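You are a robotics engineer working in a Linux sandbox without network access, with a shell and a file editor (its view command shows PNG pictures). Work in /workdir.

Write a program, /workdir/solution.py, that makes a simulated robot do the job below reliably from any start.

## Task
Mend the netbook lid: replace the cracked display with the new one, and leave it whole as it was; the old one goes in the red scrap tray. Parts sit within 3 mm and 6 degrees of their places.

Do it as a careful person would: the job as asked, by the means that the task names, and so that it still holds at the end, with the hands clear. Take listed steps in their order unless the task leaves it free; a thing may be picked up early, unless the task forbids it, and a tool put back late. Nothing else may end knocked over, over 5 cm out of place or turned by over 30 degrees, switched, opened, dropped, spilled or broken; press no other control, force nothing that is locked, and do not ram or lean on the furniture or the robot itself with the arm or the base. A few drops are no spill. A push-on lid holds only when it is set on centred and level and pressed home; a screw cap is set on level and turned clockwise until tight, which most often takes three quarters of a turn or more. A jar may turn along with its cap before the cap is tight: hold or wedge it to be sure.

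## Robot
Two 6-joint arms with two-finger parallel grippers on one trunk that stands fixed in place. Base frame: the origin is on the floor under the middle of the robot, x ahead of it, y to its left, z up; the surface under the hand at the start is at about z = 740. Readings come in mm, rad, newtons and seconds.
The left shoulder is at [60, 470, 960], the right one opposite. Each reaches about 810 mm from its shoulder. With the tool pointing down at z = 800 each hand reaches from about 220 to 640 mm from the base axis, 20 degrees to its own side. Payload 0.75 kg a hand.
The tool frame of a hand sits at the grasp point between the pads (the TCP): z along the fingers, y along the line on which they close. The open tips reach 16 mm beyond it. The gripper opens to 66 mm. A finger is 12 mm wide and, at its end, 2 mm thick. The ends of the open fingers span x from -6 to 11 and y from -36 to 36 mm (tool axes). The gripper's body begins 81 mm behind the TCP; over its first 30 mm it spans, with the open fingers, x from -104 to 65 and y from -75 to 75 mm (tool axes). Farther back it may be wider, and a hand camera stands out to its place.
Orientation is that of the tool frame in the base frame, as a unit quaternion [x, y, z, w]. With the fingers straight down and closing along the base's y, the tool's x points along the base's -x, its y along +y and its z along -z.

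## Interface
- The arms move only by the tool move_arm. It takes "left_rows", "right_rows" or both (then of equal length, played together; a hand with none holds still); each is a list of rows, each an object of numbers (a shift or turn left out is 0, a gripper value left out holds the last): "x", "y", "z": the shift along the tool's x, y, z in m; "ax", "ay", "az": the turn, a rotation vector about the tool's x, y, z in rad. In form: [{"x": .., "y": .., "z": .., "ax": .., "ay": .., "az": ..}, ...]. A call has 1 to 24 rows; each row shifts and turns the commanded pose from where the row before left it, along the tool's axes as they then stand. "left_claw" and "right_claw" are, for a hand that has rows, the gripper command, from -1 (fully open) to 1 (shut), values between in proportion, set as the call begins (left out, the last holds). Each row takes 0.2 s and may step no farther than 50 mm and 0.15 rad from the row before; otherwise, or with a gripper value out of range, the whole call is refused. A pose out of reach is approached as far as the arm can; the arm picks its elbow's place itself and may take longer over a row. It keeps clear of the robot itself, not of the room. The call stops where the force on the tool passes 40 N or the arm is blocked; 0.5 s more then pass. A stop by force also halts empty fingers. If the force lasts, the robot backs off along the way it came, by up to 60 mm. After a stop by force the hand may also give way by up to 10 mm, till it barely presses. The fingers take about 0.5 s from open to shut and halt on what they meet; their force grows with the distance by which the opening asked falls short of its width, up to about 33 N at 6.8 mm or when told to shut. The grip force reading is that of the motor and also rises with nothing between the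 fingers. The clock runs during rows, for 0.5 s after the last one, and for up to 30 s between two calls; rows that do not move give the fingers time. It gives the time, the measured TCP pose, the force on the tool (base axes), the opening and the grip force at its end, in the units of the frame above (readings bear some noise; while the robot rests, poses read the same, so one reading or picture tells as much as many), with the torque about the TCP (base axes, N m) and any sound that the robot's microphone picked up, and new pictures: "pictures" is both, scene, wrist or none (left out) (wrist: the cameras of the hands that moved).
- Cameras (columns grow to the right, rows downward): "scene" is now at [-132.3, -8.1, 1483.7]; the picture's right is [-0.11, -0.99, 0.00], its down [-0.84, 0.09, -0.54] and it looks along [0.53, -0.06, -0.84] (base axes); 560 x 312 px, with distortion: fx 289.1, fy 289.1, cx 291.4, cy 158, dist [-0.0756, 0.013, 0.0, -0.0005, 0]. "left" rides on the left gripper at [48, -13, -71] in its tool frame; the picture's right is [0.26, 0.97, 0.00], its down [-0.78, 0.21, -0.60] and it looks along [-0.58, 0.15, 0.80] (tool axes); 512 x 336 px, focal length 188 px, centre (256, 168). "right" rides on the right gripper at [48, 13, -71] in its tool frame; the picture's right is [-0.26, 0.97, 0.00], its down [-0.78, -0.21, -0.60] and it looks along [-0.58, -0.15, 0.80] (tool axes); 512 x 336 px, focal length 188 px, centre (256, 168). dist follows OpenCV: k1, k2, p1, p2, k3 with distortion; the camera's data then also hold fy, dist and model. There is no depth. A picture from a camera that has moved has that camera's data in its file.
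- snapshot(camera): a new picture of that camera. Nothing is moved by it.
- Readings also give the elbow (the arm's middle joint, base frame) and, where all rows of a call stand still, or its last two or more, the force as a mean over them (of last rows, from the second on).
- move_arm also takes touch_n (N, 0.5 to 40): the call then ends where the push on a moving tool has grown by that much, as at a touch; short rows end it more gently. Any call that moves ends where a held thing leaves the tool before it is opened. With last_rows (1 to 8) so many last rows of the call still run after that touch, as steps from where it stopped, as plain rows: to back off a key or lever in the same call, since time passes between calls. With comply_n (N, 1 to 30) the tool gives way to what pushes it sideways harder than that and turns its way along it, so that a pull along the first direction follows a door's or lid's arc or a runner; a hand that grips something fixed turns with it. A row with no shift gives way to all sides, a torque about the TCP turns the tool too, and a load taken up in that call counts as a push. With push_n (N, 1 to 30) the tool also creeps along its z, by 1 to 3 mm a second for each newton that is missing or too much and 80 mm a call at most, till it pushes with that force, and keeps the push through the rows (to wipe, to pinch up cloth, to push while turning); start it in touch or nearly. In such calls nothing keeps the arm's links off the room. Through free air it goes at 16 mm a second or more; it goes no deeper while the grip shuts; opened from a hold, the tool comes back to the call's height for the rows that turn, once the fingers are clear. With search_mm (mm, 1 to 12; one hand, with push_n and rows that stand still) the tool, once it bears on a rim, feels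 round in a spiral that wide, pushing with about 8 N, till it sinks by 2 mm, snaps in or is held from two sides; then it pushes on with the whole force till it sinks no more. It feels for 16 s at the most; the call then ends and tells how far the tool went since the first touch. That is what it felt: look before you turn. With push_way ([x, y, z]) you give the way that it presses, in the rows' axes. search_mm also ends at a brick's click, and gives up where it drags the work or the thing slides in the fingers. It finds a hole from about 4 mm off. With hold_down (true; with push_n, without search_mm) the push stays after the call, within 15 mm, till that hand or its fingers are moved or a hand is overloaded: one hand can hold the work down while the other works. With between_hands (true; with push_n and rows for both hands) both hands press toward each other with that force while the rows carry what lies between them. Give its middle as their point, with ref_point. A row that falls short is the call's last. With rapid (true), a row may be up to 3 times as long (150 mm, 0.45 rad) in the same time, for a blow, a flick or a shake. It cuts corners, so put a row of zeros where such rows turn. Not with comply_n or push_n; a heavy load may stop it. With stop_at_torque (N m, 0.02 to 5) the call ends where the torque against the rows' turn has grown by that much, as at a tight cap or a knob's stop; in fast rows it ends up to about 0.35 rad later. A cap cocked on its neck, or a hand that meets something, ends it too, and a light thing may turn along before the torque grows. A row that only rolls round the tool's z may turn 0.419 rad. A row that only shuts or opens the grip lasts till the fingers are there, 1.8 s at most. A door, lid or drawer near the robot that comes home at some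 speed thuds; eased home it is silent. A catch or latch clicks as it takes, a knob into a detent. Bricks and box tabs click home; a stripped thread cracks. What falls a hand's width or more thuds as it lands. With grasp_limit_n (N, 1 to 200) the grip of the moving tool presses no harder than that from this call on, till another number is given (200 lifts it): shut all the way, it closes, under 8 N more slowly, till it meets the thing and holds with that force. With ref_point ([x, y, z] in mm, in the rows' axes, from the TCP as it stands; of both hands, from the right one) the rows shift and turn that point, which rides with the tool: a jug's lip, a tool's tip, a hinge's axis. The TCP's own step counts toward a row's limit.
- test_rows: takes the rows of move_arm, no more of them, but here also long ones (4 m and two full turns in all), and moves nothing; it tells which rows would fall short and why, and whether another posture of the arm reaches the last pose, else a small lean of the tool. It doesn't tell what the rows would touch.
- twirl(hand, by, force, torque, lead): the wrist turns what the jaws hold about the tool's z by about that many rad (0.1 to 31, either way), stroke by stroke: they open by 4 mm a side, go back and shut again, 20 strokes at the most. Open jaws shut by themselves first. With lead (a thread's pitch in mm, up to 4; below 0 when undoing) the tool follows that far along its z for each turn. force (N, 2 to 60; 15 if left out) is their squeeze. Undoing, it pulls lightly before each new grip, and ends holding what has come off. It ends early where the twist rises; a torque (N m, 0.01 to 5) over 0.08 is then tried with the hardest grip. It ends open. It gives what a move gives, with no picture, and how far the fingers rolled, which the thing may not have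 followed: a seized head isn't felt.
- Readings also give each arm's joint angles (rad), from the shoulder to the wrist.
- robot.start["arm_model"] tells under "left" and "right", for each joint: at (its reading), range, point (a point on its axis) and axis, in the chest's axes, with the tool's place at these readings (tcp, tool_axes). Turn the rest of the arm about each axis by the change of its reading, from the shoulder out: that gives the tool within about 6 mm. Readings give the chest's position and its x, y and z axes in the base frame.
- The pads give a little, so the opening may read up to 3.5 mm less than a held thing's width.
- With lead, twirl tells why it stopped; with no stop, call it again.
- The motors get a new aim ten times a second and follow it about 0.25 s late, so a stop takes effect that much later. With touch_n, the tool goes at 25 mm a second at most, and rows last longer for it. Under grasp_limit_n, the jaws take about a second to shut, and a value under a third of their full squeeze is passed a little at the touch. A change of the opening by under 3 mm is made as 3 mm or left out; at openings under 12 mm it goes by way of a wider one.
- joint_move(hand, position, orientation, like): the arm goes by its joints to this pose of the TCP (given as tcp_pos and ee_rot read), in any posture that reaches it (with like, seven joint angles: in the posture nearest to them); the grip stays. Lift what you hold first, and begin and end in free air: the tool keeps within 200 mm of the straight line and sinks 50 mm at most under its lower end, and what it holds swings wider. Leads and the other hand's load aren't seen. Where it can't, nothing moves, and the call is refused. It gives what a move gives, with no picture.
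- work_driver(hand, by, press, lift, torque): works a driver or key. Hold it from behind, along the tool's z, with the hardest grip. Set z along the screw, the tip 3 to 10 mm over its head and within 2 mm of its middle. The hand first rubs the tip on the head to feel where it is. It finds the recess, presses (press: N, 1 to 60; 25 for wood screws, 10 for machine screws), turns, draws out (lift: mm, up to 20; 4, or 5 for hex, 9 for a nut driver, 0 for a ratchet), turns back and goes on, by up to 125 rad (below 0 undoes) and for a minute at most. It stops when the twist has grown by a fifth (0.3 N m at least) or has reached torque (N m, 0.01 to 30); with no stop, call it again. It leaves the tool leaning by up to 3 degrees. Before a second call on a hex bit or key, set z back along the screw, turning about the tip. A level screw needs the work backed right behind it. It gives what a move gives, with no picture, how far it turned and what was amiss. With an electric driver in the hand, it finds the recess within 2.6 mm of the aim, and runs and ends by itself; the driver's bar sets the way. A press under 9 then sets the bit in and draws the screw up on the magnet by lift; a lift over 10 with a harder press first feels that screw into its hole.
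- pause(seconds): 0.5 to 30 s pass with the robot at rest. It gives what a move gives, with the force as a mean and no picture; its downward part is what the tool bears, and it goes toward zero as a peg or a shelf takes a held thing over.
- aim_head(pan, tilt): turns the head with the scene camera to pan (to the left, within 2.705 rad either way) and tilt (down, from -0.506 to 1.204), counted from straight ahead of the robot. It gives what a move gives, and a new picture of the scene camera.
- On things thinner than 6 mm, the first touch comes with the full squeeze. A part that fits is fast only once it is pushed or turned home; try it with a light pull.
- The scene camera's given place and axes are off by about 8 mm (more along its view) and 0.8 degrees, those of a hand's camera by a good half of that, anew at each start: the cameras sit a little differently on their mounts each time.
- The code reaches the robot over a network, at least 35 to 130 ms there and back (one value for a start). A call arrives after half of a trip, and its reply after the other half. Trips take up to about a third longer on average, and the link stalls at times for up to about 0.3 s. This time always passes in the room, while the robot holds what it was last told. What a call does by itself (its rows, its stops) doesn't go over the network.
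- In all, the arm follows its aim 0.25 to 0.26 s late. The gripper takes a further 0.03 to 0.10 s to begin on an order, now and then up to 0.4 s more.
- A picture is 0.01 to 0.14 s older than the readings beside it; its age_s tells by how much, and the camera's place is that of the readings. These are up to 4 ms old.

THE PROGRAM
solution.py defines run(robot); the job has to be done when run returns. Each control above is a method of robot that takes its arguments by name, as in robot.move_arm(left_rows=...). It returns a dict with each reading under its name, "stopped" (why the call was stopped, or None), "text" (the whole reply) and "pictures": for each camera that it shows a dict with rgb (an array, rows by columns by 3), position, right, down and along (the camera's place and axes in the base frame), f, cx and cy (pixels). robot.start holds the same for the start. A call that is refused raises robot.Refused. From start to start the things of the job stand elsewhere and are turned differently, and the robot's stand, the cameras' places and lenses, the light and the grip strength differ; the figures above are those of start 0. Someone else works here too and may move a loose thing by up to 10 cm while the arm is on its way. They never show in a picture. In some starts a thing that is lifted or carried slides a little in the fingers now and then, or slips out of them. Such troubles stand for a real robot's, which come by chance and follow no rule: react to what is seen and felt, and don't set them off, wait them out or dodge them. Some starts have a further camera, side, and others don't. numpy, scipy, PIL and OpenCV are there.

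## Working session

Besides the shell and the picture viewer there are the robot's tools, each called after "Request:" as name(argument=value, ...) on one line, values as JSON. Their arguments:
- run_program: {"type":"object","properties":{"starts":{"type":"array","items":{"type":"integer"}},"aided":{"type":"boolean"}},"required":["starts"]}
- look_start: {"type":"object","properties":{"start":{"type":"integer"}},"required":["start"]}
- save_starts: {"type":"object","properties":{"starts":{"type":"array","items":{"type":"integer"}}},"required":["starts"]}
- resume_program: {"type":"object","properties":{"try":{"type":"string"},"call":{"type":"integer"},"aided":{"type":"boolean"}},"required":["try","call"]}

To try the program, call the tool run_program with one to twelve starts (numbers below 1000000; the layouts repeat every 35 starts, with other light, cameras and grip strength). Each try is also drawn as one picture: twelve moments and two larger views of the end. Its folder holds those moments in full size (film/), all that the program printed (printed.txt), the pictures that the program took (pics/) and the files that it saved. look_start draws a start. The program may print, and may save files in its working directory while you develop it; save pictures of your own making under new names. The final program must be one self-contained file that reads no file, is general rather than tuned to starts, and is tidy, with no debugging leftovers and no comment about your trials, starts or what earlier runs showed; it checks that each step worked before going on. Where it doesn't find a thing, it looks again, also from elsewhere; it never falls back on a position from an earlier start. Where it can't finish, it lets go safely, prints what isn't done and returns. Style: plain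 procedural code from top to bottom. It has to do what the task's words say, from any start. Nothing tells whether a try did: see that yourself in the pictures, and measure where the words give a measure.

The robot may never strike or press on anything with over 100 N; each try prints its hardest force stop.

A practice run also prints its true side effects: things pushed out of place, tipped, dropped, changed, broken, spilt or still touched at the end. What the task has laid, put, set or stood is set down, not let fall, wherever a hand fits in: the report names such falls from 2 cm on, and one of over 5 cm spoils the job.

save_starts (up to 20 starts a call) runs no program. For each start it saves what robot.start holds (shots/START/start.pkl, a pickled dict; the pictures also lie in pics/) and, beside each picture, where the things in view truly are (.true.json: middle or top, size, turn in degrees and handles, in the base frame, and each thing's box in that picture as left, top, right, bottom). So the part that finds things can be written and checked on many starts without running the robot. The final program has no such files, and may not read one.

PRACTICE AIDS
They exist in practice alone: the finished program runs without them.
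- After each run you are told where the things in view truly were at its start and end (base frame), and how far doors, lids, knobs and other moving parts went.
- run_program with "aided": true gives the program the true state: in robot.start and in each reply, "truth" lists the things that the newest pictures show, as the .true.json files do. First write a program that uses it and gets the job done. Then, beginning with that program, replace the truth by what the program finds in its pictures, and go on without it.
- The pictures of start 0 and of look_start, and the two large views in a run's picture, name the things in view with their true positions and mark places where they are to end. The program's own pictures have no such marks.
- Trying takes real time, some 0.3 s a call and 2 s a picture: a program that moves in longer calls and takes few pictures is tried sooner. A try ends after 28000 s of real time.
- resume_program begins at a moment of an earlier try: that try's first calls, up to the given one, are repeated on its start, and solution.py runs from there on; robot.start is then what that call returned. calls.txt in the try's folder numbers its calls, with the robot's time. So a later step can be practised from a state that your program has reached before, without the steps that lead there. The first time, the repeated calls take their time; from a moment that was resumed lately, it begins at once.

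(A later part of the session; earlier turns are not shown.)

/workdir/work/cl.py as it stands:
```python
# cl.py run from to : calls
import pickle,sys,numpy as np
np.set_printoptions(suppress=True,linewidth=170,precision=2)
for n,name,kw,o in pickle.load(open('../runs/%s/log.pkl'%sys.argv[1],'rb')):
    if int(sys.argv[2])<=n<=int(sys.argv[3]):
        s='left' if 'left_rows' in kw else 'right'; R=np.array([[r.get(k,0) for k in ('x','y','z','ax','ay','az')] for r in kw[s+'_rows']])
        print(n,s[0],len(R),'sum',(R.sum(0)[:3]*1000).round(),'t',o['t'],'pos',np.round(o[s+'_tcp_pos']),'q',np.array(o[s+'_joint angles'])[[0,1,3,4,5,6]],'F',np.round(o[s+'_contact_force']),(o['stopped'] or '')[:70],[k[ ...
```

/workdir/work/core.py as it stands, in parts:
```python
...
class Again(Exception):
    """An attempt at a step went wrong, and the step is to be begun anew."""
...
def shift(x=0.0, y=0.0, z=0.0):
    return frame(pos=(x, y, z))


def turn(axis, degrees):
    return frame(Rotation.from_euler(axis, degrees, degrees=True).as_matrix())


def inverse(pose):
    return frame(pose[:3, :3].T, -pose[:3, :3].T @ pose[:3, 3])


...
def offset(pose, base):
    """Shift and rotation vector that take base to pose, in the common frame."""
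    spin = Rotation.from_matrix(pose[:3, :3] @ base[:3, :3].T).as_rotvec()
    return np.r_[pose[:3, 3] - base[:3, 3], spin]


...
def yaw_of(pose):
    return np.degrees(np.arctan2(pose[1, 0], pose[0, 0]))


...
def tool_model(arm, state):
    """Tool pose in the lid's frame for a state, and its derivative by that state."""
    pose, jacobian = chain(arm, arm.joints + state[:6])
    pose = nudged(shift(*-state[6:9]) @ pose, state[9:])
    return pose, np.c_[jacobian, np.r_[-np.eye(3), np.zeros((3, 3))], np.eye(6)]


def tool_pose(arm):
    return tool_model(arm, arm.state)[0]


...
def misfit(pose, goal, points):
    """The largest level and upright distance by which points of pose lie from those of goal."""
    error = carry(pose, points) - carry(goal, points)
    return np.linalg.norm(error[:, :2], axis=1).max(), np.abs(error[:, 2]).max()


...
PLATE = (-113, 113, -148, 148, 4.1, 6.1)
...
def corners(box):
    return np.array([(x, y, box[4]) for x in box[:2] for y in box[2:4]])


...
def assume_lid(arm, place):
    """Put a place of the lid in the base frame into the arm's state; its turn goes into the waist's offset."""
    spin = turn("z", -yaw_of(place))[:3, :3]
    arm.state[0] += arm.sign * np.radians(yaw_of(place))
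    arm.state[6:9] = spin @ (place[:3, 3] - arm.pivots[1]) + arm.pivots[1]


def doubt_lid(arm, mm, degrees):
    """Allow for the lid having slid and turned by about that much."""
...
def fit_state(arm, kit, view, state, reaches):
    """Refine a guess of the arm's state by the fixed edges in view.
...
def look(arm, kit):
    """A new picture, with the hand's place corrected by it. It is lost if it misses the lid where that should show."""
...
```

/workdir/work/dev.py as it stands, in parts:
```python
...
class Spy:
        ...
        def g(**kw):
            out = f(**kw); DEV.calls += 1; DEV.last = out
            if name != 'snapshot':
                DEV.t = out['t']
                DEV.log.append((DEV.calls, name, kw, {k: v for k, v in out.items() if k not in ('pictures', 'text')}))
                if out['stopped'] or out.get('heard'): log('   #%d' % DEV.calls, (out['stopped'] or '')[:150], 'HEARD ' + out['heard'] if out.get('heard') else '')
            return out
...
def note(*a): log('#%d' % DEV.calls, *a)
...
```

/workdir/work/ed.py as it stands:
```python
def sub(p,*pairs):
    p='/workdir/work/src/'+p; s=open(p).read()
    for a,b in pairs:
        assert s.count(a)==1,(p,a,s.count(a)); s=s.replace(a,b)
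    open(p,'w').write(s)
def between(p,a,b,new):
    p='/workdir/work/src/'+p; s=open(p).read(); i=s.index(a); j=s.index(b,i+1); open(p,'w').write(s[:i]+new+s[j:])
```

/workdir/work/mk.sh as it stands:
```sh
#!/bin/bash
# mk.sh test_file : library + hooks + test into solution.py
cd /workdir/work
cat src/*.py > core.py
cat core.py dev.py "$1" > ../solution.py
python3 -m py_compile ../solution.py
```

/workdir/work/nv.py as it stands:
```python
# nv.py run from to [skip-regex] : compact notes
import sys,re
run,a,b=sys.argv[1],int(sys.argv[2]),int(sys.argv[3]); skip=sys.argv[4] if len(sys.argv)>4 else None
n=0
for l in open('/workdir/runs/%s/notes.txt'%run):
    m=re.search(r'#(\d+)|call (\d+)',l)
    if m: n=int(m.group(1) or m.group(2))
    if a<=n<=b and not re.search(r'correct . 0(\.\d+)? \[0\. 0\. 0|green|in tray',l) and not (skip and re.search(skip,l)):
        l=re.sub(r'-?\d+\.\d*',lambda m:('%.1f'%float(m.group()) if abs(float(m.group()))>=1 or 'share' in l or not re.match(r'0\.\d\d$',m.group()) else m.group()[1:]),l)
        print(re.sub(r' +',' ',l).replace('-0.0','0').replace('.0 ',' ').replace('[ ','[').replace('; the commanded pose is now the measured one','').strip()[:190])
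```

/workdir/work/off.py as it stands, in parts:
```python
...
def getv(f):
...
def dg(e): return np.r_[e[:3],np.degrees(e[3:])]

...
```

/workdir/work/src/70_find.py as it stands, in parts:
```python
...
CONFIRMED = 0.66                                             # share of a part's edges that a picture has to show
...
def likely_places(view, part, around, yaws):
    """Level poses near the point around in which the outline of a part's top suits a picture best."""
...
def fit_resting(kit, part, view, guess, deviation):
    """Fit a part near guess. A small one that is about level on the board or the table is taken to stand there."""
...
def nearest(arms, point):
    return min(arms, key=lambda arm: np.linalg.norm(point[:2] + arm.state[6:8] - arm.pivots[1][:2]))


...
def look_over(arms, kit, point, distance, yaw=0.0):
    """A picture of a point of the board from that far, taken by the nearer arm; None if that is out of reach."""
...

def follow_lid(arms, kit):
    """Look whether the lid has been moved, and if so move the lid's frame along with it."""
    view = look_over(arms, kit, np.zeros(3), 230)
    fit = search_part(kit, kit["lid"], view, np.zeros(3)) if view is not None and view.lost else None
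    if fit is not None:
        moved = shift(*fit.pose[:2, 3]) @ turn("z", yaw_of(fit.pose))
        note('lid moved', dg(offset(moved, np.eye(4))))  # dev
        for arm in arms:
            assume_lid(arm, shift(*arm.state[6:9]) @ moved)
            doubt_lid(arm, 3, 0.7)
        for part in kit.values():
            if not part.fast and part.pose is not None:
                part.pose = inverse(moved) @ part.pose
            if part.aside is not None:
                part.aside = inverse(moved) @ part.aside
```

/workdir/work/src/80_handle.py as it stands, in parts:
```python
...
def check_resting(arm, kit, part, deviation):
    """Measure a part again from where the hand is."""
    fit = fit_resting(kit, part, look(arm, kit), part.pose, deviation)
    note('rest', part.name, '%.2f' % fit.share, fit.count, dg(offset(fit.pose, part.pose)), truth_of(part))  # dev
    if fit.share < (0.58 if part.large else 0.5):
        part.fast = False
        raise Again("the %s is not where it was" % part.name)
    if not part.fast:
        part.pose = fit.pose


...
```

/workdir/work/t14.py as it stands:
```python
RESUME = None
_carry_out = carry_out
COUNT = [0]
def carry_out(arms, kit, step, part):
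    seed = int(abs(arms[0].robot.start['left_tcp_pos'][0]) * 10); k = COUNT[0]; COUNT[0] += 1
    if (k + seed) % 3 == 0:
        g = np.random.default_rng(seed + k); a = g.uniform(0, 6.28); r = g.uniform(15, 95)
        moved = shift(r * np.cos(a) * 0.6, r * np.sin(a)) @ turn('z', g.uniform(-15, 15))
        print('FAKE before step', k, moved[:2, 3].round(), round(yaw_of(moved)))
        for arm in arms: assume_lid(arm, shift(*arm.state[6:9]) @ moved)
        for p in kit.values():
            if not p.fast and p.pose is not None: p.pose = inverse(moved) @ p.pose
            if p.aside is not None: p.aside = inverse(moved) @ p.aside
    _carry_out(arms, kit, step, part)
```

Request:
run_program(starts=[76,78,82], aided=true)

```text
start 76: the program ran to its end; ended at 143 s after 79 calls; force stops 0; side effects: none; picture: runs/030_start76/film.png
truly, at the start (base frame, mm): new display middle [444.0, -254.0, 758.0], turned 178.0 degrees; black bezel middle [493.0, 0.0, 764.0], turned -90.0 degrees; grey hinge cover middle [396.0, 92.0, 764.0], turned -90.0 degrees; grey hinge cover middle [396.0, -92.0, 764.0], turned -90.0 degrees; cracked display middle [497.0, 0.0, 760.0], turned -90.0 degrees; lid scrap top [386.0, 300.0, 749.0], turned -90.0 degrees; red scrap tray middle [386.0, 300.0, 756.0], turned -90.0 degrees; blue kit board middle [458.0, 0.0, 746.0], turned -90.0 degrees; netbook lid middle [493.0, 0.0, 757.0], turned -90.0 degrees
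truly, at the end (base frame, mm): new display middle [444.0, -254.0, 758.0], turned 178.0 degrees; black bezel middle [493.0, 0.0, 764.0], turned -90.0 degrees; grey hinge cover middle [337.0, 79.0, 754.0], turned -91.0 degrees; grey hinge cover middle [396.0, -92.0, 764.0], turned -90.0 degrees; cracked display middle [497.0, 0.0, 760.0], turned -90.0 degrees; lid scrap top [386.0, 300.0, 749.0], turned -90.0 degrees; red scrap tray middle [386.0, 300.0, 756.0], turned -90.0 degrees
FAKE before step 1 [53.  4.] -7
Trying again: the right cover is not where it was
Stopped: no hand can take the right cover to its place
Not done: take off the right cover, take off the bezel, take off the plug, scrap the old display, put in the new display, put in the plug, put in the bezel, put in the left cover, put in the right cover

start 78: the program ran to its end; ended at 900 s after 557 calls; force stops 0; side effects: none; picture: runs/030_start78/film.png
truly, at the start (base frame, mm): new display middle [424.0, -319.0, 759.0], turned -88.0 degrees; black bezel middle [493.0, 0.0, 764.0], turned -90.0 degrees; grey hinge cover middle [396.0, 92.0, 764.0], turned -90.0 degrees; grey hinge cover middle [396.0, -92.0, 764.0], turned -90.0 degrees; cracked display middle [497.0, 0.0, 760.0], turned -90.0 degrees; lid scrap top [386.0, 300.0, 749.0], turned -90.0 degrees; blue kit board middle [458.0, 0.0, 746.0], turned -90.0 degrees; netbook lid middle [493.0, 0.0, 757.0], turned -90.0 degrees; red scrap tray middle [386.0, 300.0, 756.0], turned -90.0 degrees
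truly, at the end (base frame, mm): new display middle [498.0, 0.0, 760.0], turned -90.0 degrees; white video plug middle [350.0, 4.0, 750.0], turned -85.0 degrees; black bezel middle [531.0, 585.0, 745.0], turned -92.0 degrees; grey hinge cover middle [353.0, 84.0, 754.0], turned -92.0 degrees; grey hinge cover middle [347.0, -76.0, 754.0], turned -92.0 degrees; cracked display middle [390.0, 299.0, 755.0], turned -90.0 degrees; lid scrap top [386.0, 300.0, 749.0], turned -90.0 degrees; red scrap tray middle [386.0, 300.0, 756.0], turned -90.0 degrees
FAKE before step 0 [-14.   0.] 2
Trying again: the left cover is not where it was
FAKE before step 3 [-29. -34.] -11
Trying again: the plug is not where it was
FAKE before step 6 [38. 69.] 6
Trying again: the lid is not where it was
Trying again: the lid is not where it was
Trying again: the lid is not where it was
Trying again: the lid is not where it was
Trying again: the lid is not where it was
Trying again: the lid is not where it was
Trying again: the lid is not where it was
Trying again: the lid is not where it was
Stopped: too many tries went wrong
Not done: put in the plug, put in the bezel, put in the left cover, put in the right cover

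start 82: the program ran to its end; ended at 1158 s after 696 calls; force stops 0; side effects: none; picture: runs/030_start82/film.png
truly, at the start (base frame, mm): new display middle [474.0, -310.0, 758.0], turned -112.0 degrees; black bezel middle [493.0, 0.0, 764.0], turned -90.0 degrees; grey hinge cover middle [396.0, 92.0, 764.0], turned -90.0 degrees; grey hinge cover middle [396.0, -92.0, 764.0], turned -90.0 degrees; cracked display middle [497.0, 0.0, 760.0], turned -90.0 degrees; lid scrap top [386.0, 300.0, 749.0], turned -90.0 degrees; red scrap tray middle [386.0, 300.0, 756.0], turned -90.0 degrees; blue kit board middle [458.0, 0.0, 746.0], turned -90.0 degrees; netbook lid middle [493.0, 0.0, 757.0], turned -90.0 degrees
truly, at the end (base frame, mm): new display middle [497.0, 0.0, 760.0], turned -90.0 degrees; black bezel middle [493.0, 0.0, 764.0], turned -90.0 degrees; grey hinge cover middle [396.0, 92.0, 764.0], turned -90.0 degrees; grey hinge cover middle [335.0, -81.0, 754.0], turned -81.0 degrees; cracked display middle [386.0, 300.0, 755.0], turned -90.0 degrees; lid scrap top [386.0, 301.0, 749.0], turned -90.0 degrees; red scrap tray middle [386.0, 301.0, 756.0], turned -90.0 degrees
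FAKE before step 0 [-29.  32.] -1
Trying again: the left cover is not where it was
Trying again: the right cover is not where it was
Trying again: the bezel is not where it was
FAKE before step 3 [-22. -44.] 4
Trying again: the plug is not where it was
FAKE before step 6 [-37. -72.] 10
Trying again: the fingers missed the plug
FAKE before step 9 [  2. -38.] 9
Trying again: the lid is not where it was
Trying again: the lid is not where it was
Trying again: the lid is not where it was
Trying again: the lid is not where it was
Trying again: the lid is not where it was
Trying again: the lid is not where it was
Trying again: the lid is not where it was
Trying again: the lid is not where it was
Stopped: too many tries went wrong
Not done: put in the right cover
```

```bash
cd /workdir/work; python3 nv.py 030_start76 62 80 'wide' | cut -c1-170; echo; grep -n "AGAIN\|checkpoint" ../runs/030_start78/notes.txt | tail -12 | head -5; python3 nv.py 030_start78 335 395 'wide|held' | cut -c1-170; echo;  python3 nv.py 030_start82 42 125 'wide|held' | cut -c1-170; grep -n "AGAIN\|checkpoint" ../runs/030_start82/notes.txt | tail -12 | head -5
```

```text
#63 rest left cover .98 41 [-0.2 .06 .92 .47 .42 -0.7] T(-156 79 9 yaw -1 tilt 0)
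== checkpoint 1 call 63 t 100.6
#63 plan right cover right [-1.7 0 -10.5] [0 0 -1.0] spin 7
#67 rest right cover .29 10 [-2.5 -0.6 -0.2 0 0 1.7] T(-97 -92 19 yaw 0 tilt 0)
#67 AGAIN the right cover is not where it was
#72 search lid .10/14 .61/47 .59/40 .57/40
#75 search right cover .07/2 .74/26 .68/24 .58/7 .83/10 .92/34 .69/25 .93/13 .92/11 .61/25 .79/15 1.0/18 .62/13
#75 found right cover [11.9 -49.5 24.3] .92 yaw 8.7 tilt 2.5

53:#137 AGAIN the plug is not where it was
68:== checkpoint 4 call 170 t 265.9
85:== checkpoint 5 call 207 t 324.5
129:== checkpoint 6 call 260 t 397.0
141:#285 AGAIN the lid is not where it was
#344 search lid .10/10 .53/40 .31/21 .52/51
#346 search plug .81/26 .94/29 .63/12 .75/15 .84/16 .87/28 .62/13 .80/16 .65/13 .53/18 .65/17 .69/18 .74/20
#346 found plug [-189.6 -46.3 10.5 ] .93 yaw -0.2 tilt 0 T(-146 3 5 yaw 6 tilt 0)
#346 plan plug left [-1 0 -5.5] [0.1 0 -1.0] spin 0
#349 rest plug 1 42 [0 .06 0 .01 0 -0.1] T(-146 3 5 yaw 6 tilt 0)
#351 rest plug .96 51 [.24 -0.2 .02 0 .01 .11] T(-146 3 5 yaw 6 tilt 0)
#354 at grip [-0.3 .03 -0.5 -0.1 0 -0.1]
#363 AGAIN the lid is not where it was
#376 search lid .08/8 .55/42 .32/22 .54/51
#378 search plug .61/21 .94/29 .80/16 .79/15 .63/12 .87/28 .61/14 .67/14 .70/14 .59/20 .65/17 .69/18 .74/20
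#378 found plug [-190.7 -46.1 10.5 ] .94 yaw -1.2 tilt 0 T(-147 4 5 yaw 5 tilt 0)
#378 plan plug left [-1 0 -5.5] [0.1 0 -1.0] spin 1
#381 rest plug 1 42 [.28 .33 0 0 0 .18] T(-147 4 5 yaw 5 tilt 0)
#383 rest plug 1 52 [-0.2 -0.4 0 0 .02 .34] T(-147 4 5 yaw 5 tilt 0)
#385 at grip [.62 .08 .36 0 -0.1 .19]

== checkpoint 0 call 42 t 72.5
#42 plan left cover left [-1.7 0 -10.5] [0 0 -1.0] spin 1
#44 rest left cover .06 2 [0 1.9 .09 .01 0 1.4] T(-97 92 19 yaw 0 tilt 0)
#44 AGAIN the left cover is not where it was
#48 search lid .02/2 .59/44 .81/47 .58/44
#50 search left cover .00/0 .00/0 .00/0 .00/0 .00/0 .94/15 .71/15 .68/15 .69/11 .94/16 .65/15 .62/13 .54/12
#50 found left cover [-78 58.9 35.9] .94 yaw 1.3 tilt 1.9 T(-97 92 19 yaw 0 tilt 0)
#50 plan left cover left [-1.7 0 -10.5] [0 0 -1.0] spin -0
#52 rest left cover .93 25 [1.5 -0.5 -0.7 0 .34 .43] T(-97 92 19 yaw 0 tilt 0)
#54 rest left cover .66 23 [-1.2 .32 0 -0.1 -0.1 -0.8] T(-97 92 19 yaw 0 tilt 0)
#56 at grip [0 0 -1.6 0 -0.1 0 ]
#58 HEARD pop
#65 down [.83 .43 6.9 .06 -0.1 0 ] [-0.5 2.6 10.3]
#69 rest left cover .54 21 [1.2 .38 .48 .02 -0.2 -0.3] T(-151 82 9 yaw 0 tilt 0)
== checkpoint 1 call 69 t 118.1
#69 plan right cover right [-1.7 0 -10.5] [0 0 -1.0] spin 1
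#73 rest right cover .06 2 [-0.6 0 -0.1 0 .02 .04] T(-97 -92 19 yaw 0 tilt 0)
#73 AGAIN the right cover is not where it was
#78 search lid .00/0 .56/45 .81/50 .58/46
#81 search right cover .03/1 .58/7 .58/7 .64/9 .00/0 1.0/17 .94/16 .93/13 .86/12 .95/20 .85/18 .56/14 .63/12
#81 found right cover [-70.2 -126.1 26.1] 1 yaw 0.6 tilt 1 T(-97 -92 19 yaw 0 tilt 0)
#81 plan right cover right [-1.7 0 -10.5] [0 0 -1.0] spin 0
#83 rest right cover .97 29 [-0.6 -0.1 .79 0 .25 -0.2] T(-97 -92 19 yaw 0 tilt 0)
#86 rest right cover .97 37 [-0.1 .01 0.1 0 .17 .09] T(-97 -92 19 yaw 0 tilt 0)
#88 at grip [-0.1 -0.9 0.6 .03 .04 -0.1]
#90 HEARD pop
#98 down [-0.9 -0.2 -0.3 -0.3 .46 -0.1 ] [-1.6 -2.1 7.4]
#102 rest right cover .95 41 [-0.9 -0.1 .23 .25 -0.6 .71] T(-159 -79 9 yaw 0 tilt 0)
== checkpoint 2 call 102 t 180.6
#102 plan bezel left [-3 122.4 17.3] [0 0 -1.0] spin 1
#106 rest bezel .72 91 [1 4.6 -0.1 .36 -0.6 1.4] T(0 0 19 yaw 0 tilt 0)
#108 rest bezel .21 21 [.11 -0.5 0.1 .06 -0.1 .11] T(0 0 19 yaw 0 tilt 0)
#108 AGAIN the bezel is not where it was
#112 search lid .01/1 .59/44 .83/50 .58/44
#114 search bezel .31/69 .84/55 .38/38 .42/65 .89/189 .68/128 .87/195
#114 found bezel [30.8 -31 -0.2] .94 yaw 1.1 tilt 0.3 T(0 0 19 yaw 0 tilt 0)
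#114 plan bezel left [-3 122.4 17.3] [0 0 -1.0] spin -0
#116 rest bezel .94 104 [-2.9 1.1 1.3 0.1 -0.2 -0.3 ] T(0 0 19 yaw 0 tilt 0)
#120 rest bezel .92 134 [-0.7 -0.5 -0.1 -0.1 -0.1 -0.1] T(0 0 19 yaw 0 tilt 0)
#122 at grip [.53 -0.7 1.8 0 0 -0.1]
#124 HEARD pop
154:#278 AGAIN the fingers missed the plug
173:== checkpoint 7 call 311 t 536.4
198:== checkpoint 8 call 376 t 637.5
219:== checkpoint 9 call 409 t 694.8
231:#430 AGAIN the lid is not where it was
```

```bash
cd /workdir/work; python3 - <<'E'
from ed import *
p='/workdir/work/src/70_find.py'; s=open(p).read(); i=s.index('def follow_lid')
s=s[:i]+'''def lid_motion(arm, kit, view):
    """How the lid has moved, going by a picture, and the share of its edges that confirm that."""
    results = []
    for place in [np.eye(4), *likely_places(view, kit["lid"], np.zeros(3), np.arange(-45, 46, 3))]:
        trial = SimpleNamespace(**{**vars(arm), "state": arm.state.copy()})
        assume_lid(trial, shift(*arm.state[6:9]) @ place)
        doubt_lid(trial, 6, 1.5)
        share, state, _ = fit_state(trial, kit, view, trial.state, (9, 6, 4, 2.5, 2))
        moved = tool_pose(arm) @ inverse(tool_model(arm, state)[0])
        results.append((shift(*moved[:2, 3]) @ turn("z", yaw_of(moved)), share))
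    note('lid', ' '.join('%.2f' % r[1] for r in results))  # dev
    return max(results, key=lambda result: result[1])


def follow_lid(arms, kit):
    """Look whether the lid has been moved, and if so move the lid's frame along with it."""
    for distance, yaw in ((280, 0), (320, -50), (240, -25)):
        view = look_over(arms, kit, np.zeros(3), distance, yaw)
        moved, share = (None, 0) if view is None else lid_motion(nearest(arms, np.zeros(3)), kit, view)
        if share > CONFIRMED:
            break
    if share > CONFIRMED and misfit(moved, np.eye(4), corners(PLATE))[0] > 5:
        note('lid moved', dg(offset(moved, np.eye(4))))  # dev
        for arm in arms:
            assume_lid(arm, shift(*arm.state[6:9]) @ moved)
            doubt_lid(arm, 3, 0.7)
        for part in kit.values():
            if not part.fast and part.pose is not None:
                part.pose = inverse(moved) @ part.pose
            if part.aside is not None:
                part.aside = inverse(moved) @ part.aside


'''
open(p,'w').write(s)
sub('80_handle.py',
('''    fit = fit_resting(kit, part, look(arm, kit), part.pose, deviation)
''','''    view = look(arm, kit)
    fit = fit_resting(kit, part, view, part.pose, deviation)
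'''),
('''        part.fast = False
        raise Again("the %s is not where it was" % part.name)''','''        part.fast = part.fast and view.lost
        raise Again("the %s is not where it was" % part.name)'''))
E
./mk.sh t14.py; cat > lidm.py <<'E'
from off import *
import time
core.note=lambda *a:print('   ',*a)
for spec in sys.argv[1:]:
    run,c=spec.split(':'); f=glob.glob('../runs/%s/v%04d?.pkl'%(run,int(c)))[0]; arm,kit,v,d=getv(f); t=time.time()
    m,s=lid_motion(arm,kit,v); print(spec,'%.2f'%s,dg(offset(inverse(m),np.eye(4))),'%.1fs'%(time.time()-t))
E
python3 lidm.py 030_start76:72 030_start78:344 030_start78:376 030_start82:48 030_start82:78 030_start82:112 028_start56:229 029_start70:367 029_start71:206
```

```text
    lid 0.24 0.97 0.97 0.73
030_start76:72 0.97 [52.92  3.94  0.    0.    0.   -6.43] 1.6s
    lid 0.08 0.96 0.58 0.73
030_start78:344 0.96 [36.59 68.75  0.    0.    0.    6.2 ] 1.6s
    lid 0.09 0.97 0.55 0.72
030_start78:376 0.97 [36.17 69.19  0.    0.    0.    6.22] 1.6s
    lid 0.21 0.46 0.91 0.46
030_start82:48 0.91 [-30.57  31.25   0.     0.     0.    -1.03] 1.4s
    lid 0.21 0.50 0.90 0.44
030_start82:78 0.90 [-30.81  31.36   0.     0.     0.    -0.95] 1.3s
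    lid 0.01 0.40 0.94 0.40
030_start82:112 0.94 [-31.08  31.87   0.     0.     0.    -1.09] 1.1s
    lid 0.26 0.83 0.40 0.41
028_start56:229 0.83 [  3.93 -11.55   0.     0.     0.     4.12] 1.0s
    lid 0.91 0.48 0.29 0.47
029_start70:367 0.91 [-0.57  0.58  0.    0.    0.    0.22] 1.2s
    lid 0.87 0.38 0.42 0.87
029_start71:206 0.87 [-0.47  0.63  0.    0.    0.    0.18] 1.2s
```

```bash
cd /workdir/work; python3 - <<'E'
from ed import *
sub('70_find.py',
('''def lid_motion(arm, kit, view):
    """How the lid has moved, going by a picture, and the share of its edges that confirm that."""
''','''def lid_motions(arm, kit, view):
    """Ways in which the lid may have moved, going by a picture, each with the share of edges that confirm it."""
'''),
('''    return max(results, key=lambda result: result[1])
''','''    return results
'''),
('''    for distance, yaw in ((280, 0), (320, -50), (240, -25)):
        view = look_over(arms, kit, np.zeros(3), distance, yaw)
        moved, share = (None, 0) if view is None else lid_motion(nearest(arms, np.zeros(3)), kit, view)
        if share > CONFIRMED:
            break
    if share > CONFIRMED and misfit(moved, np.eye(4), corners(PLATE))[0] > 5:
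''','''    motions = [(np.eye(4), CONFIRMED)]
    for distance, yaw in ((280, 0), (320, -50), (240, -25)):
        view = look_over(arms, kit, np.zeros(3), distance, yaw)
        motions += [] if view is None else lid_motions(nearest(arms, np.zeros(3)), kit, view)
        moved, share = max(motions, key=lambda motion: motion[1])
        if share > 0.8:
            break
    if misfit(moved, np.eye(4), corners(PLATE))[0] > 5:
'''))
E
./mk.sh t14.py
```

```text
(no output)
```

Request:
run_program(starts=[76,78,82], aided=true)

```text
start 76: the program ran to its end; ended at 707 s after 446 calls; force stops 0; side effects: none; picture: runs/031_start76/film.png
truly, at the start (base frame, mm): new display middle [444.0, -254.0, 758.0], turned 178.0 degrees; black bezel middle [493.0, 0.0, 764.0], turned -90.0 degrees; grey hinge cover middle [396.0, 92.0, 764.0], turned -90.0 degrees; grey hinge cover middle [396.0, -92.0, 764.0], turned -90.0 degrees; cracked display middle [497.0, 0.0, 760.0], turned -90.0 degrees; lid scrap top [386.0, 300.0, 749.0], turned -90.0 degrees; red scrap tray middle [386.0, 300.0, 756.0], turned -90.0 degrees; blue kit board middle [458.0, 0.0, 746.0], turned -90.0 degrees; netbook lid middle [493.0, 0.0, 757.0], turned -90.0 degrees
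truly, at the end (base frame, mm): new display middle [497.0, 0.0, 760.0], turned -90.0 degrees; black bezel middle [493.0, 0.0, 764.0], turned -90.0 degrees; grey hinge cover middle [396.0, 92.0, 764.0], turned -89.0 degrees; grey hinge cover middle [396.0, -92.0, 764.0], turned -90.0 degrees; cracked display middle [385.0, 300.0, 755.0], turned -90.0 degrees; lid scrap top [386.0, 301.0, 749.0], turned -90.0 degrees; red scrap tray middle [386.0, 301.0, 756.0], turned -90.0 degrees
FAKE before step 1 [53.  4.] -7
Trying again: the right cover is not where it was
FAKE before step 4 [30. 62.] -5
Trying again: the old display is not where it was
FAKE before step 7 [15. 10.] -8
Trying again: the lid is not where it was
The new display is in, and the lid is whole again.

start 78: the program ran to its end; ended at 1144 s after 692 calls; force stops 2, the hardest at 41 N; side effects: none; picture: runs/031_start78/film.png
truly, at the start (base frame, mm): new display middle [424.0, -319.0, 759.0], turned -88.0 degrees; black bezel middle [493.0, 0.0, 764.0], turned -90.0 degrees; grey hinge cover middle [396.0, 92.0, 764.0], turned -90.0 degrees; grey hinge cover middle [396.0, -92.0, 764.0], turned -90.0 degrees; cracked display middle [497.0, 0.0, 760.0], turned -90.0 degrees; lid scrap top [386.0, 300.0, 749.0], turned -90.0 degrees; blue kit board middle [458.0, 0.0, 746.0], turned -90.0 degrees; netbook lid middle [493.0, 0.0, 757.0], turned -90.0 degrees; red scrap tray middle [386.0, 300.0, 756.0], turned -90.0 degrees
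truly, at the end (base frame, mm): new display middle [497.0, 0.0, 760.0], turned -90.0 degrees; black bezel middle [493.0, 0.0, 764.0], turned -90.0 degrees; grey hinge cover middle [396.0, 91.0, 764.0], turned -90.0 degrees; grey hinge cover middle [368.0, -95.0, 754.0], turned -85.0 degrees; cracked display middle [388.0, 299.0, 755.0], turned -90.0 degrees; lid scrap top [386.0, 300.0, 749.0], turned -90.0 degrees; red scrap tray middle [386.0, 300.0, 756.0], turned -90.0 degrees
FAKE before step 0 [-14.   0.] 2
Trying again: the left cover is not where it was
FAKE before step 3 [-29. -34.] -11
Trying again: the plug is not where it was
FAKE before step 6 [38. 69.] 6
Trying again: the lid is not where it was
FAKE before step 9 [-7. 40.] -6
Trying again: the right cover has not clicked home
Trying again: the fingers missed the right cover
Trying again: the lid is not where it was
Trying again: the lid is not where it was
Trying again: the lid is not where it was
Trying again: the lid is not where it was
Trying again: the lid is not where it was
Trying again: the lid is not where it was
Stopped: too many tries went wrong
Not done: put in the right cover

start 82: the program ran to its end; ended at 1081 s after 613 calls; force stops 0; side effects: none; picture: runs/031_start82/film.png
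truly, at the start (base frame, mm): new display middle [474.0, -310.0, 758.0], turned -112.0 degrees; black bezel middle [493.0, 0.0, 764.0], turned -90.0 degrees; grey hinge cover middle [396.0, 92.0, 764.0], turned -90.0 degrees; grey hinge cover middle [396.0, -92.0, 764.0], turned -90.0 degrees; cracked display middle [497.0, 0.0, 760.0], turned -90.0 degrees; lid scrap top [386.0, 300.0, 749.0], turned -90.0 degrees; red scrap tray middle [386.0, 300.0, 756.0], turned -90.0 degrees; blue kit board middle [458.0, 0.0, 746.0], turned -90.0 degrees; netbook lid middle [493.0, 0.0, 757.0], turned -90.0 degrees
truly, at the end (base frame, mm): new display middle [498.0, 0.0, 760.0], turned -90.0 degrees; black bezel middle [493.0, 0.0, 764.0], turned -90.0 degrees; grey hinge cover middle [396.0, 92.0, 764.0], turned -90.0 degrees; grey hinge cover middle [396.0, -92.0, 764.0], turned -90.0 degrees; cracked display middle [386.0, 300.0, 755.0], turned -90.0 degrees; lid scrap top [386.0, 301.0, 749.0], turned -90.0 degrees; red scrap tray middle [386.0, 301.0, 756.0], turned -90.0 degrees
FAKE before step 0 [-29.  32.] -1
Trying again: the left cover is not where it was
FAKE before step 3 [-22. -44.] 4
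Trying again: the plug is not where it was
FAKE before step 6 [-37. -72.] 10
Trying again: the fingers missed the plug
FAKE before step 9 [  2. -38.] 9
Trying again: the lid is not where it was
Trying again: the fingers missed the right cover
Trying again: the right cover is not seen in the hand
Trying again: the fingers missed the right cover
Trying again: the right cover does not go on
The new display is in, and the lid is whole again.
```

```bash
cd /workdir/work; grep "checkpoint 9" ../runs/031_start78/notes.txt ../runs/031_start82/notes.txt; a=$(grep "checkpoint 9" ../runs/031_start78/notes.txt | cut -d' ' -f5); python3 nv.py 031_start78 $a $((a+110)) 'wide|pressed|search' | cut -c1-140; echo; a=$(grep "checkpoint 9" ../runs/031_start82/notes.txt | cut -d' ' -f5); python3 nv.py 031_start82 $a $((a+105)) 'wide|pressed|search' | cut -c1-140; a=$(grep "checkpoint 6" ../runs/031_start82/notes.txt | cut -d' ' -f5); python3 nv.py 031_start82 $a $((a+30)) 'wide|pressed|search' | cut -c1-140
```

```text
../runs/031_start78/notes.txt:== checkpoint 9 call 393 t 620.2
../runs/031_start82/notes.txt:== checkpoint 9 call 393 t 628.5
#393 final left cover 1 [.37 .41 -0.6 0 -0.1 .06] True T(-97 92 19 yaw 0 tilt 0)
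#393 misfit 0.6 -0.6
== checkpoint 9 call 393 t 620.2
#397 found right cover [-132.1 -132.2 17.0] .97 yaw 3.8 tilt 0 T(-147 -76 9 yaw -2 tilt 0)
#397 plan right cover right [-1.7 0 -10.5] [0 0 -1.0] spin -4
#400 rest right cover .97 33 [.27 0 0 0 0 .95] T(-147 -76 9 yaw -2 tilt 0)
#403 rest right cover .93 41 [.06 0.1 .02 0 0 -0.1] T(-147 -76 9 yaw -2 tilt 0)
#405 at grip [-0.1 -0.3 -0.1 0 -0.1 .11]
#408 held right cover .84 26 gap 29.4 change [0.6 .05 0 -0.1 .58 0 ] pose [-29.6 -39.9 18.3 -0.2 .49 4.7] T(-147 -76 38 yaw -2 tilt 0)
#410 correct r .76 [-15.3 17.2 -0.2 .09 .12 -5.8]
#410 held right cover .97 30 gap 29.4 change [0.2 0 -0.1 .02 .19 0] pose [-14.7 16.7 19 -0.1 .44 -5.8] T(-113 -40 38 yaw -6 tilt 1)
#412 held right cover .97 30 gap 29.4 change [.13 0 -0.1 .01 0.2 0] pose [-1.1 -0.3 16.2 -0.2 .28 -0.2] T(-99 -57 35 yaw -1 tilt 1)
#413 hover [-0.2 0.3 16.4 .07 0 .11]
#414 lowered 6.5 [-0.4 -1.1 4.9 -0.1 .08 .06] [-0.6 1.8 1.3] False
#415 lowered 0 [-1.1 -0.1 -0.9 -0.4 .14 -0.1] [-3 -3.5 5 ] False
#423 final right cover .55 [0 -2.6 .03 -0.1 0 0] False T(-101 -60 17 yaw 0 tilt 11)
#423 misfit 2.7 0.1
#430 pushed right 10 [-101.2 -92.8 26.8] [1.5 1.4 12.2] False
#431 pushed right 16 [-100.7 -93.1 26.6 ] [2.8 1.8 18.5] False
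#432 pushed right 22 [-100.7 -93.3 26.6] [-0.7 -1.7 23.4] False
#433 pushed right 28 [-100.4 -93.2 26.4] [2.9 1.6 30.4] False
#436 AGAIN the right cover has not clicked home
#441 lid .25 .55 .90 .89
#441 lid moved [11.6 -39.1 0 0 0 6.2]
#444 found right cover [-122.4 -12.1 17.0] .81 yaw -6.7 tilt 0 T(-101 -60 17 yaw 0 tilt 11)
#444 plan right cover right [-1.7 0 -10.5] [0 0 -1.0] spin 7
#447 rest right cover .69 24 [-0.1 .87 0 0 0 .21] T(-101 -60 17 yaw 0 tilt 11)
#449 rest right cover .65 28 [-0.9 .85 0 0 .01 .04] T(-101 -60 17 yaw 0 tilt 11)
#451 blocked [.86 0.2 6.2] [-4.5 -6.5 13.6]
#454 stopped in row 6 (right hand): the force on the tool passed its limit at 40 N (the readings are from after the stop); the commanded pos
#454 blocked [1.6 1.6 18.3] [0.7 1.6 5 ]
#455 at grip [1.3 1.2 18.4 .38 -0.5 -0.2]
#456 AGAIN the fingers missed the right cover
#464 lid .92 .50 .92 .92
#469 found right cover [-123.4 -39 17.0] .78 yaw -14.2 tilt 0 T(-102 -58 17 yaw -8 tilt 10)
#469 plan right cover right [-1.7 0 -10.5] [0 0 -1.0] spin 14
#472 rest right cover .61 20 [4.1 -2.5 .02 0 .01 -0.7] T(-102 -58 17 yaw -8 tilt 10)
#474 rest right cover .58 25 [-2.2 .08 0 0 0 1.3] T(-102 -58 17 yaw -8 tilt 10)
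#476 blocked [.76 -0.6 5.8] [-3.5 -5.8 18.1]
#479 stopped in row 5 (right hand): the force on the tool passed its limit at 41 N (the readings are from after the stop); the commanded pos
#479 blocked [.54 -0.8 17.9] [-2.8 -1.8 3.8]
#480 at grip [.63 -0.2 18.1 -0.1 -0.3 .13]
#483 held right cover .69 22 gap 29.2 change [1.2 -0.3 2.7 -0.4 -1.6 0 ] pose [-18.9 50 19.6 -0.1 -1.8 -13.4] T(-103 -59 44 yaw -6 tilt 11)
#485 held right cover .62 20 gap 29.2 change [.04 0 .09 0 .09 .01] pose [-18.9 49.9 18.2 .04 .04 -0.1] T(-103 -59 43 yaw 8 tilt 9)
#487 held right cover .75 24 gap 29.2 change [0 0 .06 0 .33 .01] pose [.35 -0.6 17.5 .11 .37 -0.3] T(-78 -107 42 yaw 7 tilt 9)
#490 held right cover .82 28 gap 29.2 change [.93 0 .48 0 5.2 .02] pose [1 -0.1 18.5 .04 5 .03] T(-79 -107 42 yaw 8 tilt 10)
#490 AGAIN the lid is not where it was

== checkpoint 9 call 393 t 628.5
#397 found right cover [-171.9 -15.4 17.0] .90 yaw -8.5 tilt 0 T(-161 -81 9 yaw 0 tilt 0)
#397 plan right cover right [-1.7 0 -10.5] [0 0 -1.0] spin 9
#400 rest right cover .94 34 [.02 -0.3 0 0 .01 -0.5] T(-161 -81 9 yaw 0 tilt 0)
#402 rest right cover .87 39 [-0.1 .11 .02 0 0 -0.3] T(-161 -81 9 yaw 0 tilt 0)
#406 at grip [-0.3 .99 .38 0.1 0.1 .06]
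#409 held right cover .89 31 gap 29.4 change [.86 -0.1 .21 0 -0.2 0 ] pose [-69.3 76.9 19.6 .26 -0.5 -9.5] T(-160 -80 40 yaw 0 tilt 0)
#411 held right cover .94 33 gap 29.4 change [.43 0 0 0 .11 0] pose [-69.8 75.9 19.3 -0.2 .18 -0.3] T(-162 -81 39 yaw 9 tilt 0)
#413 held right cover 1 35 gap 29.4 change [0 0 0 .01 .62 0] pose [-2.2 1.6 19 .18 .74 -0.2] T(-83 -143 39 yaw 9 tilt 0)
#415 held right cover 1 35 gap 29.4 change [0 0 .01 .01 .06 0] pose [-0.4 1 18.5 .12 .18 .13] T(-81 -144 38 yaw 9 tilt 0)
#415 AGAIN the lid is not where it was
#431 lid .22 .54 .51 .43
#433 lid .24 .95 .57 .95
#433 lid moved [3.8 39.3 0 0 0 -9.2]
#437 found right cover [-113.3 -120.2 26.0] .83 yaw 0.4 tilt 0.4 T(-150 -78 7 yaw 10 tilt 60)
#437 plan right cover right [-1.7 0 -10.5] [0 0 -1.0] spin -0
#439 rest right cover .71 25 [1.8 .31 -0.3 .03 .37 -0.8] T(-150 -78 7 yaw 10 tilt 60)
#441 rest right cover .55 26 [-2.5 .01 -0.5 0 .17 .94] T(-150 -78 7 yaw 10 tilt 60)
#446 at grip [.26 .55 .25 .02 -0.1 .05]
#447 AGAIN the fingers missed the right cover
#455 correct l .92 [-2.4 1 .41 .02 0 .07]
#455 lid .92 .41 .92 .91
#460 found right cover [-155.7 -78.3 17 ] .96 yaw 11 tilt 0 T(-150 -78 7 yaw 10 tilt 60)
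#460 plan right cover right [-1.7 0 -10.5] [0 0 -1.0] spin -11
#463 rest right cover .64 23 [-0.6 -1 0 0 0 -1.5] T(-150 -78 7 yaw 10 tilt 60)
#465 rest right cover .57 27 [-0.4 .06 .01 0 .02 .32] T(-150 -78 7 yaw 10 tilt 60)
#469 at grip [.47 -0.2 -0.5 .21 -0.3 .03]
#472 held right cover .38 13 gap 29.2 change [-0.6 -0.1 -0.1 .09 -0.5 0 ] pose [-55.3 13.2 19.8 .17 -0.6 9.9 ] T(-149 -78 37 yaw 10 tilt 60)
#472 AGAIN the right cover is not seen in the hand
#491 lid .91 .43 .91 .91
#496 found right cover [-113.2 -95.7 25.0] .86 yaw -0.7 tilt 0.6 T(-155 -83 7 yaw 10 tilt 60)
#496 plan right cover right [-1.7 0 -10.5] [0 0 -1.0] spin 1
#238 final new display .90 [.42 .67 0.2 -0.1 .22 .03] False T(5 0 15 yaw 0 tilt 0)
#238 misfit 0.9 0.7
== checkpoint 6 call 238 t 371.1
#242 found plug [-107.8 91.3 18.3] .81 yaw -9.5 tilt 0.5 T(-159 -1 5 yaw 0 tilt 0)
#242 plan plug right [-1 0 -6.0] [0 0 -1.0] spin 10
#245 rest plug .69 18 [-0.1 .58 0 .02 .17 -0.4] T(-159 -1 5 yaw 0 tilt 0)
#248 rest plug .63 24 [-2.5 .91 -0.3 0 -0.1 .07] T(-159 -1 5 yaw 0 tilt 0)
#251 at grip [-0.3 -0.2 -0.2 -0.1 0.1 -0.1]
#252 AGAIN the fingers missed the plug
#259 lid .12 .88 .46 .24
#259 lid moved [49 64.4 0 0 0 -10.0]
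#262 found plug [-159.6 -0.8 10.5] .86 yaw 0.1 tilt 0 T(-159 -1 5 yaw 0 tilt 0)
#262 plan plug left [-1 0 -4.5] [.31 0 -0.9] spin -0
#265 rest plug .85 34 [.26 -0.2 0 0 0 -0.8] T(-159 -1 5 yaw 0 tilt 0)
#267 rest plug .78 36 [-0.3 -0.4 0 0 .01 -0.3] T(-159 -1 5 yaw 0 tilt 0)
```

```bash
cd /workdir/work; python3 cl.py 031_start82 414 431 | cut -c1-150; python3 - <<'E'
import re,glob,numpy as np
np.set_printoptions(suppress=True,precision=1,linewidth=170)
D=[];G=[]
for f in sorted(glob.glob('../runs/02[5-8]*/notes.txt')):
    part=None
    for l in open(f):
        m=re.search(r'plan (.*) (left|right) \[',l)
        if m: part=m.group(1).split()[-1]
        m=re.search(r'down \[(.*?)\] \[(.*?)\]',l)
        if m: D.append((part,float(m.group(1).split()[2]),float(m.group(2).split()[2])))
        m=re.search(r'at grip \[(.*?)\]',l)
        if m: G.append((part,*map(float,m.group(1).split()[:3])))
for p in ('cover','plug','bezel','display'):
    d=np.array([x[1:] for x in D if x[0]==p]); g=np.array([x[1:] for x in G if x[0]==p])
    print(p,len(d),'down z',np.percentile(d[:,0],[0,10,50,90,100]),'F',np.percentile(d[:,1],[0,10,50,90,100]),'grip z',np.percentile(g[:,2],[0,10,50,90,100]),'xy max',np.abs(g[:,:2]).max(0))
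E
```

```text
414 r 3 sum [-1. -2. -8.] t 661.9 pos [ 410. -146.  795.] q [ 0.76  0.66  1.5  -0.04  1.    0.55] F [ 4.  6. -2.]  
416 r 21 sum [65. 85.  4.] t 667.8 pos [332. -83. 797.] q [ 0.97  0.64  1.53 -0.04  0.98  0.76] F [-1. -3.  1.]  
417 r 4 sum [ 2. -4.  6.] t 669.2 pos [332. -83. 794.] q [ 0.97  0.64  1.54 -0.04  0.97  0.76] F [0. 0. 2.]  
418 r 4 sum [-5.  2. -0.] t 670.6 pos [332. -83. 791.] q [ 0.97  0.65  1.54 -0.04  0.96  0.76] F [-2. -3.  2.]  
419 r 4 sum [1. 1. 3.] t 672.0 pos [332. -83. 789.] q [ 0.97  0.65  1.54 -0.04  0.96  0.76] F [-3. -3.  2.]  
420 r 4 sum [2. 2. 3.] t 673.4 pos [332. -83. 785.] q [ 0.97  0.66  1.54 -0.04  0.95  0.76] F [-2. -4.  2.]  
421 r 4 sum [ 1. -0.  4.] t 674.7 pos [333. -83. 783.] q [ 0.97  0.67  1.54 -0.05  0.94  0.76] F [-2. -2.  1.]  
422 r 4 sum [ 2. -2.  5.] t 676.1 pos [334. -83. 780.] q [ 0.97  0.67  1.54 -0.05  0.93  0.76] F [0. 1. 2.]  
423 r 4 sum [-2.  3.  1.] t 677.5 pos [333. -84. 776.] q [ 0.97  0.68  1.54 -0.05  0.93  0.76] F [-3. -4.  0.]  
424 r 4 sum [-1. -2.  3.] t 678.9 pos [333. -83. 775.] q [ 0.97  0.68  1.54 -0.05  0.93  0.76] F [-2. -2.  1.]  
425 r 2 sum [-2. -1. -4.] t 679.9 pos [333. -83. 775.] q [ 0.97  0.68  1.54 -0.05  0.93  0.76] F [-2. -1. -0.]  
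426 r 4 sum [0. 0. 0.] t 681.5 pos [333. -83. 775.] q [ 0.97  0.68  1.54 -0.05  0.93  0.76] F [-2. -2.  0.]  
427 r 7 sum [ -5.   2. -40.] t 683.5 pos [333. -83. 806.] q [ 0.97  0.62  1.53 -0.05  1.    0.76] F [-0.  0. -2.]  
428 r 2 sum [ 2. -2.  4.] t 684.5 pos [334. -82. 806.] q [ 0.97  0.62  1.53 -0.05  0.99  0.76] F [ 2.  3. -3.]  
429 r 5 sum [ -4.   2. -28.] t 686.1 pos [334. -83. 828.] q [ 0.97  0.58  1.52 -0.05  1.04  0.75] F [-1.  0. -3.]  
430 r 10 sum [-112.  -23. -185.] t 688.7 pos [ 434.  -83. 1027.] q [ 0.81  0.57  0.85 -0.03  1.57  0.6 ] F [-4. -4. -3.]  
cover 50 down z [-2.8 -1.4  0.   1.   5.8] F [ 1.4  4.9  8.3 10.8 15.5] grip z [-2.7 -0.8  0.1  0.9  1.6] xy max [1.4 1.1]
plug 25 down z [-1.6 -0.8  0.1  0.6  1.4] F [ 0.   3.1  7.4  9.9 10.9] grip z [-1.9 -1.3  0.1  1.1  1.7] xy max [1.  0.9]
bezel 27 down z [-6.2 -3.9 -0.5  1.8  4.2] F [ 0.9  3.6  6.2 10.9 13.7] grip z [-3.6 -0.9  0.1  1.3  3.4] xy max [1.2 1.2]
display 30 down z [-10.7  -1.6   0.1   4.5  10.6] F [-0.7  3.2 10.9 17.3 22. ] grip z [-3.  -1.   0.6  1.6  4.9] xy max [4.5 2.8]
```

```bash
cd /workdir/work; ls; wc -l src/*.py; cat mk.sh; cat ed.py
```

```text
V.pkl
a.png
ag.py
ag2.py
arm1.py
arm2.py
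arm3.py
b.png
ba.py
ba2.py
ba3.py
ba4.py
bench.pkl
bench.py
bench2.py
bench3.py
c.png
cl.py
core.py
crop.py
dev.py
dr.py
ed.py
fing.pkl
fing.py
fing2.py
fit.py
fp.py
h1.py
h2.py
h3.py
held.pkl
heldev.py
kin.py
lagan.py
lagw.py
lay.py
lib0.py
lidm.py
m0.png
m1.png
m1.py
m2.py
mf.py
mk.sh
mk_mask.py
model.py
mont.py
mv.py
nv.py
o.txt
off.py
old_vision_smc.py
p.pkl
p2.pkl
p3.pkl
pl.py
sh.py
sh0.pkl
sh1.pkl
slips.py
src
src_v1
src_v2
srch.py
st.py
stiff.py
sv.py
t1.py
t10.py
t11.py
t12.py
t13.py
t14.py
t2.py
t3.py
t4.py
t5.py
t6.py
t7.py
t8.py
t9.py
vis.py
z1.py
   24 src/00_head.py
   48 src/10_geom.py
  153 src/20_arm.py
  144 src/30_motion.py
  208 src/40_vision.py
  150 src/50_shapes.py
  205 src/60_calib.py
  195 src/70_find.py
  428 src/80_handle.py
 1555 total
#!/bin/bash
# mk.sh test_file : library + hooks + test into solution.py
cd /workdir/work
cat src/*.py > core.py
cat core.py dev.py "$1" > ../solution.py
python3 -m py_compile ../solution.py
def sub(p,*pairs):
    p='/workdir/work/src/'+p; s=open(p).read()
    for a,b in pairs:
        assert s.count(a)==1,(p,a,s.count(a)); s=s.replace(a,b)
    open(p,'w').write(s)
def between(p,a,b,new):
    p='/workdir/work/src/'+p; s=open(p).read(); i=s.index(a); j=s.index(b,i+1); open(p,'w').write(s[:i]+new+s[j:])
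```

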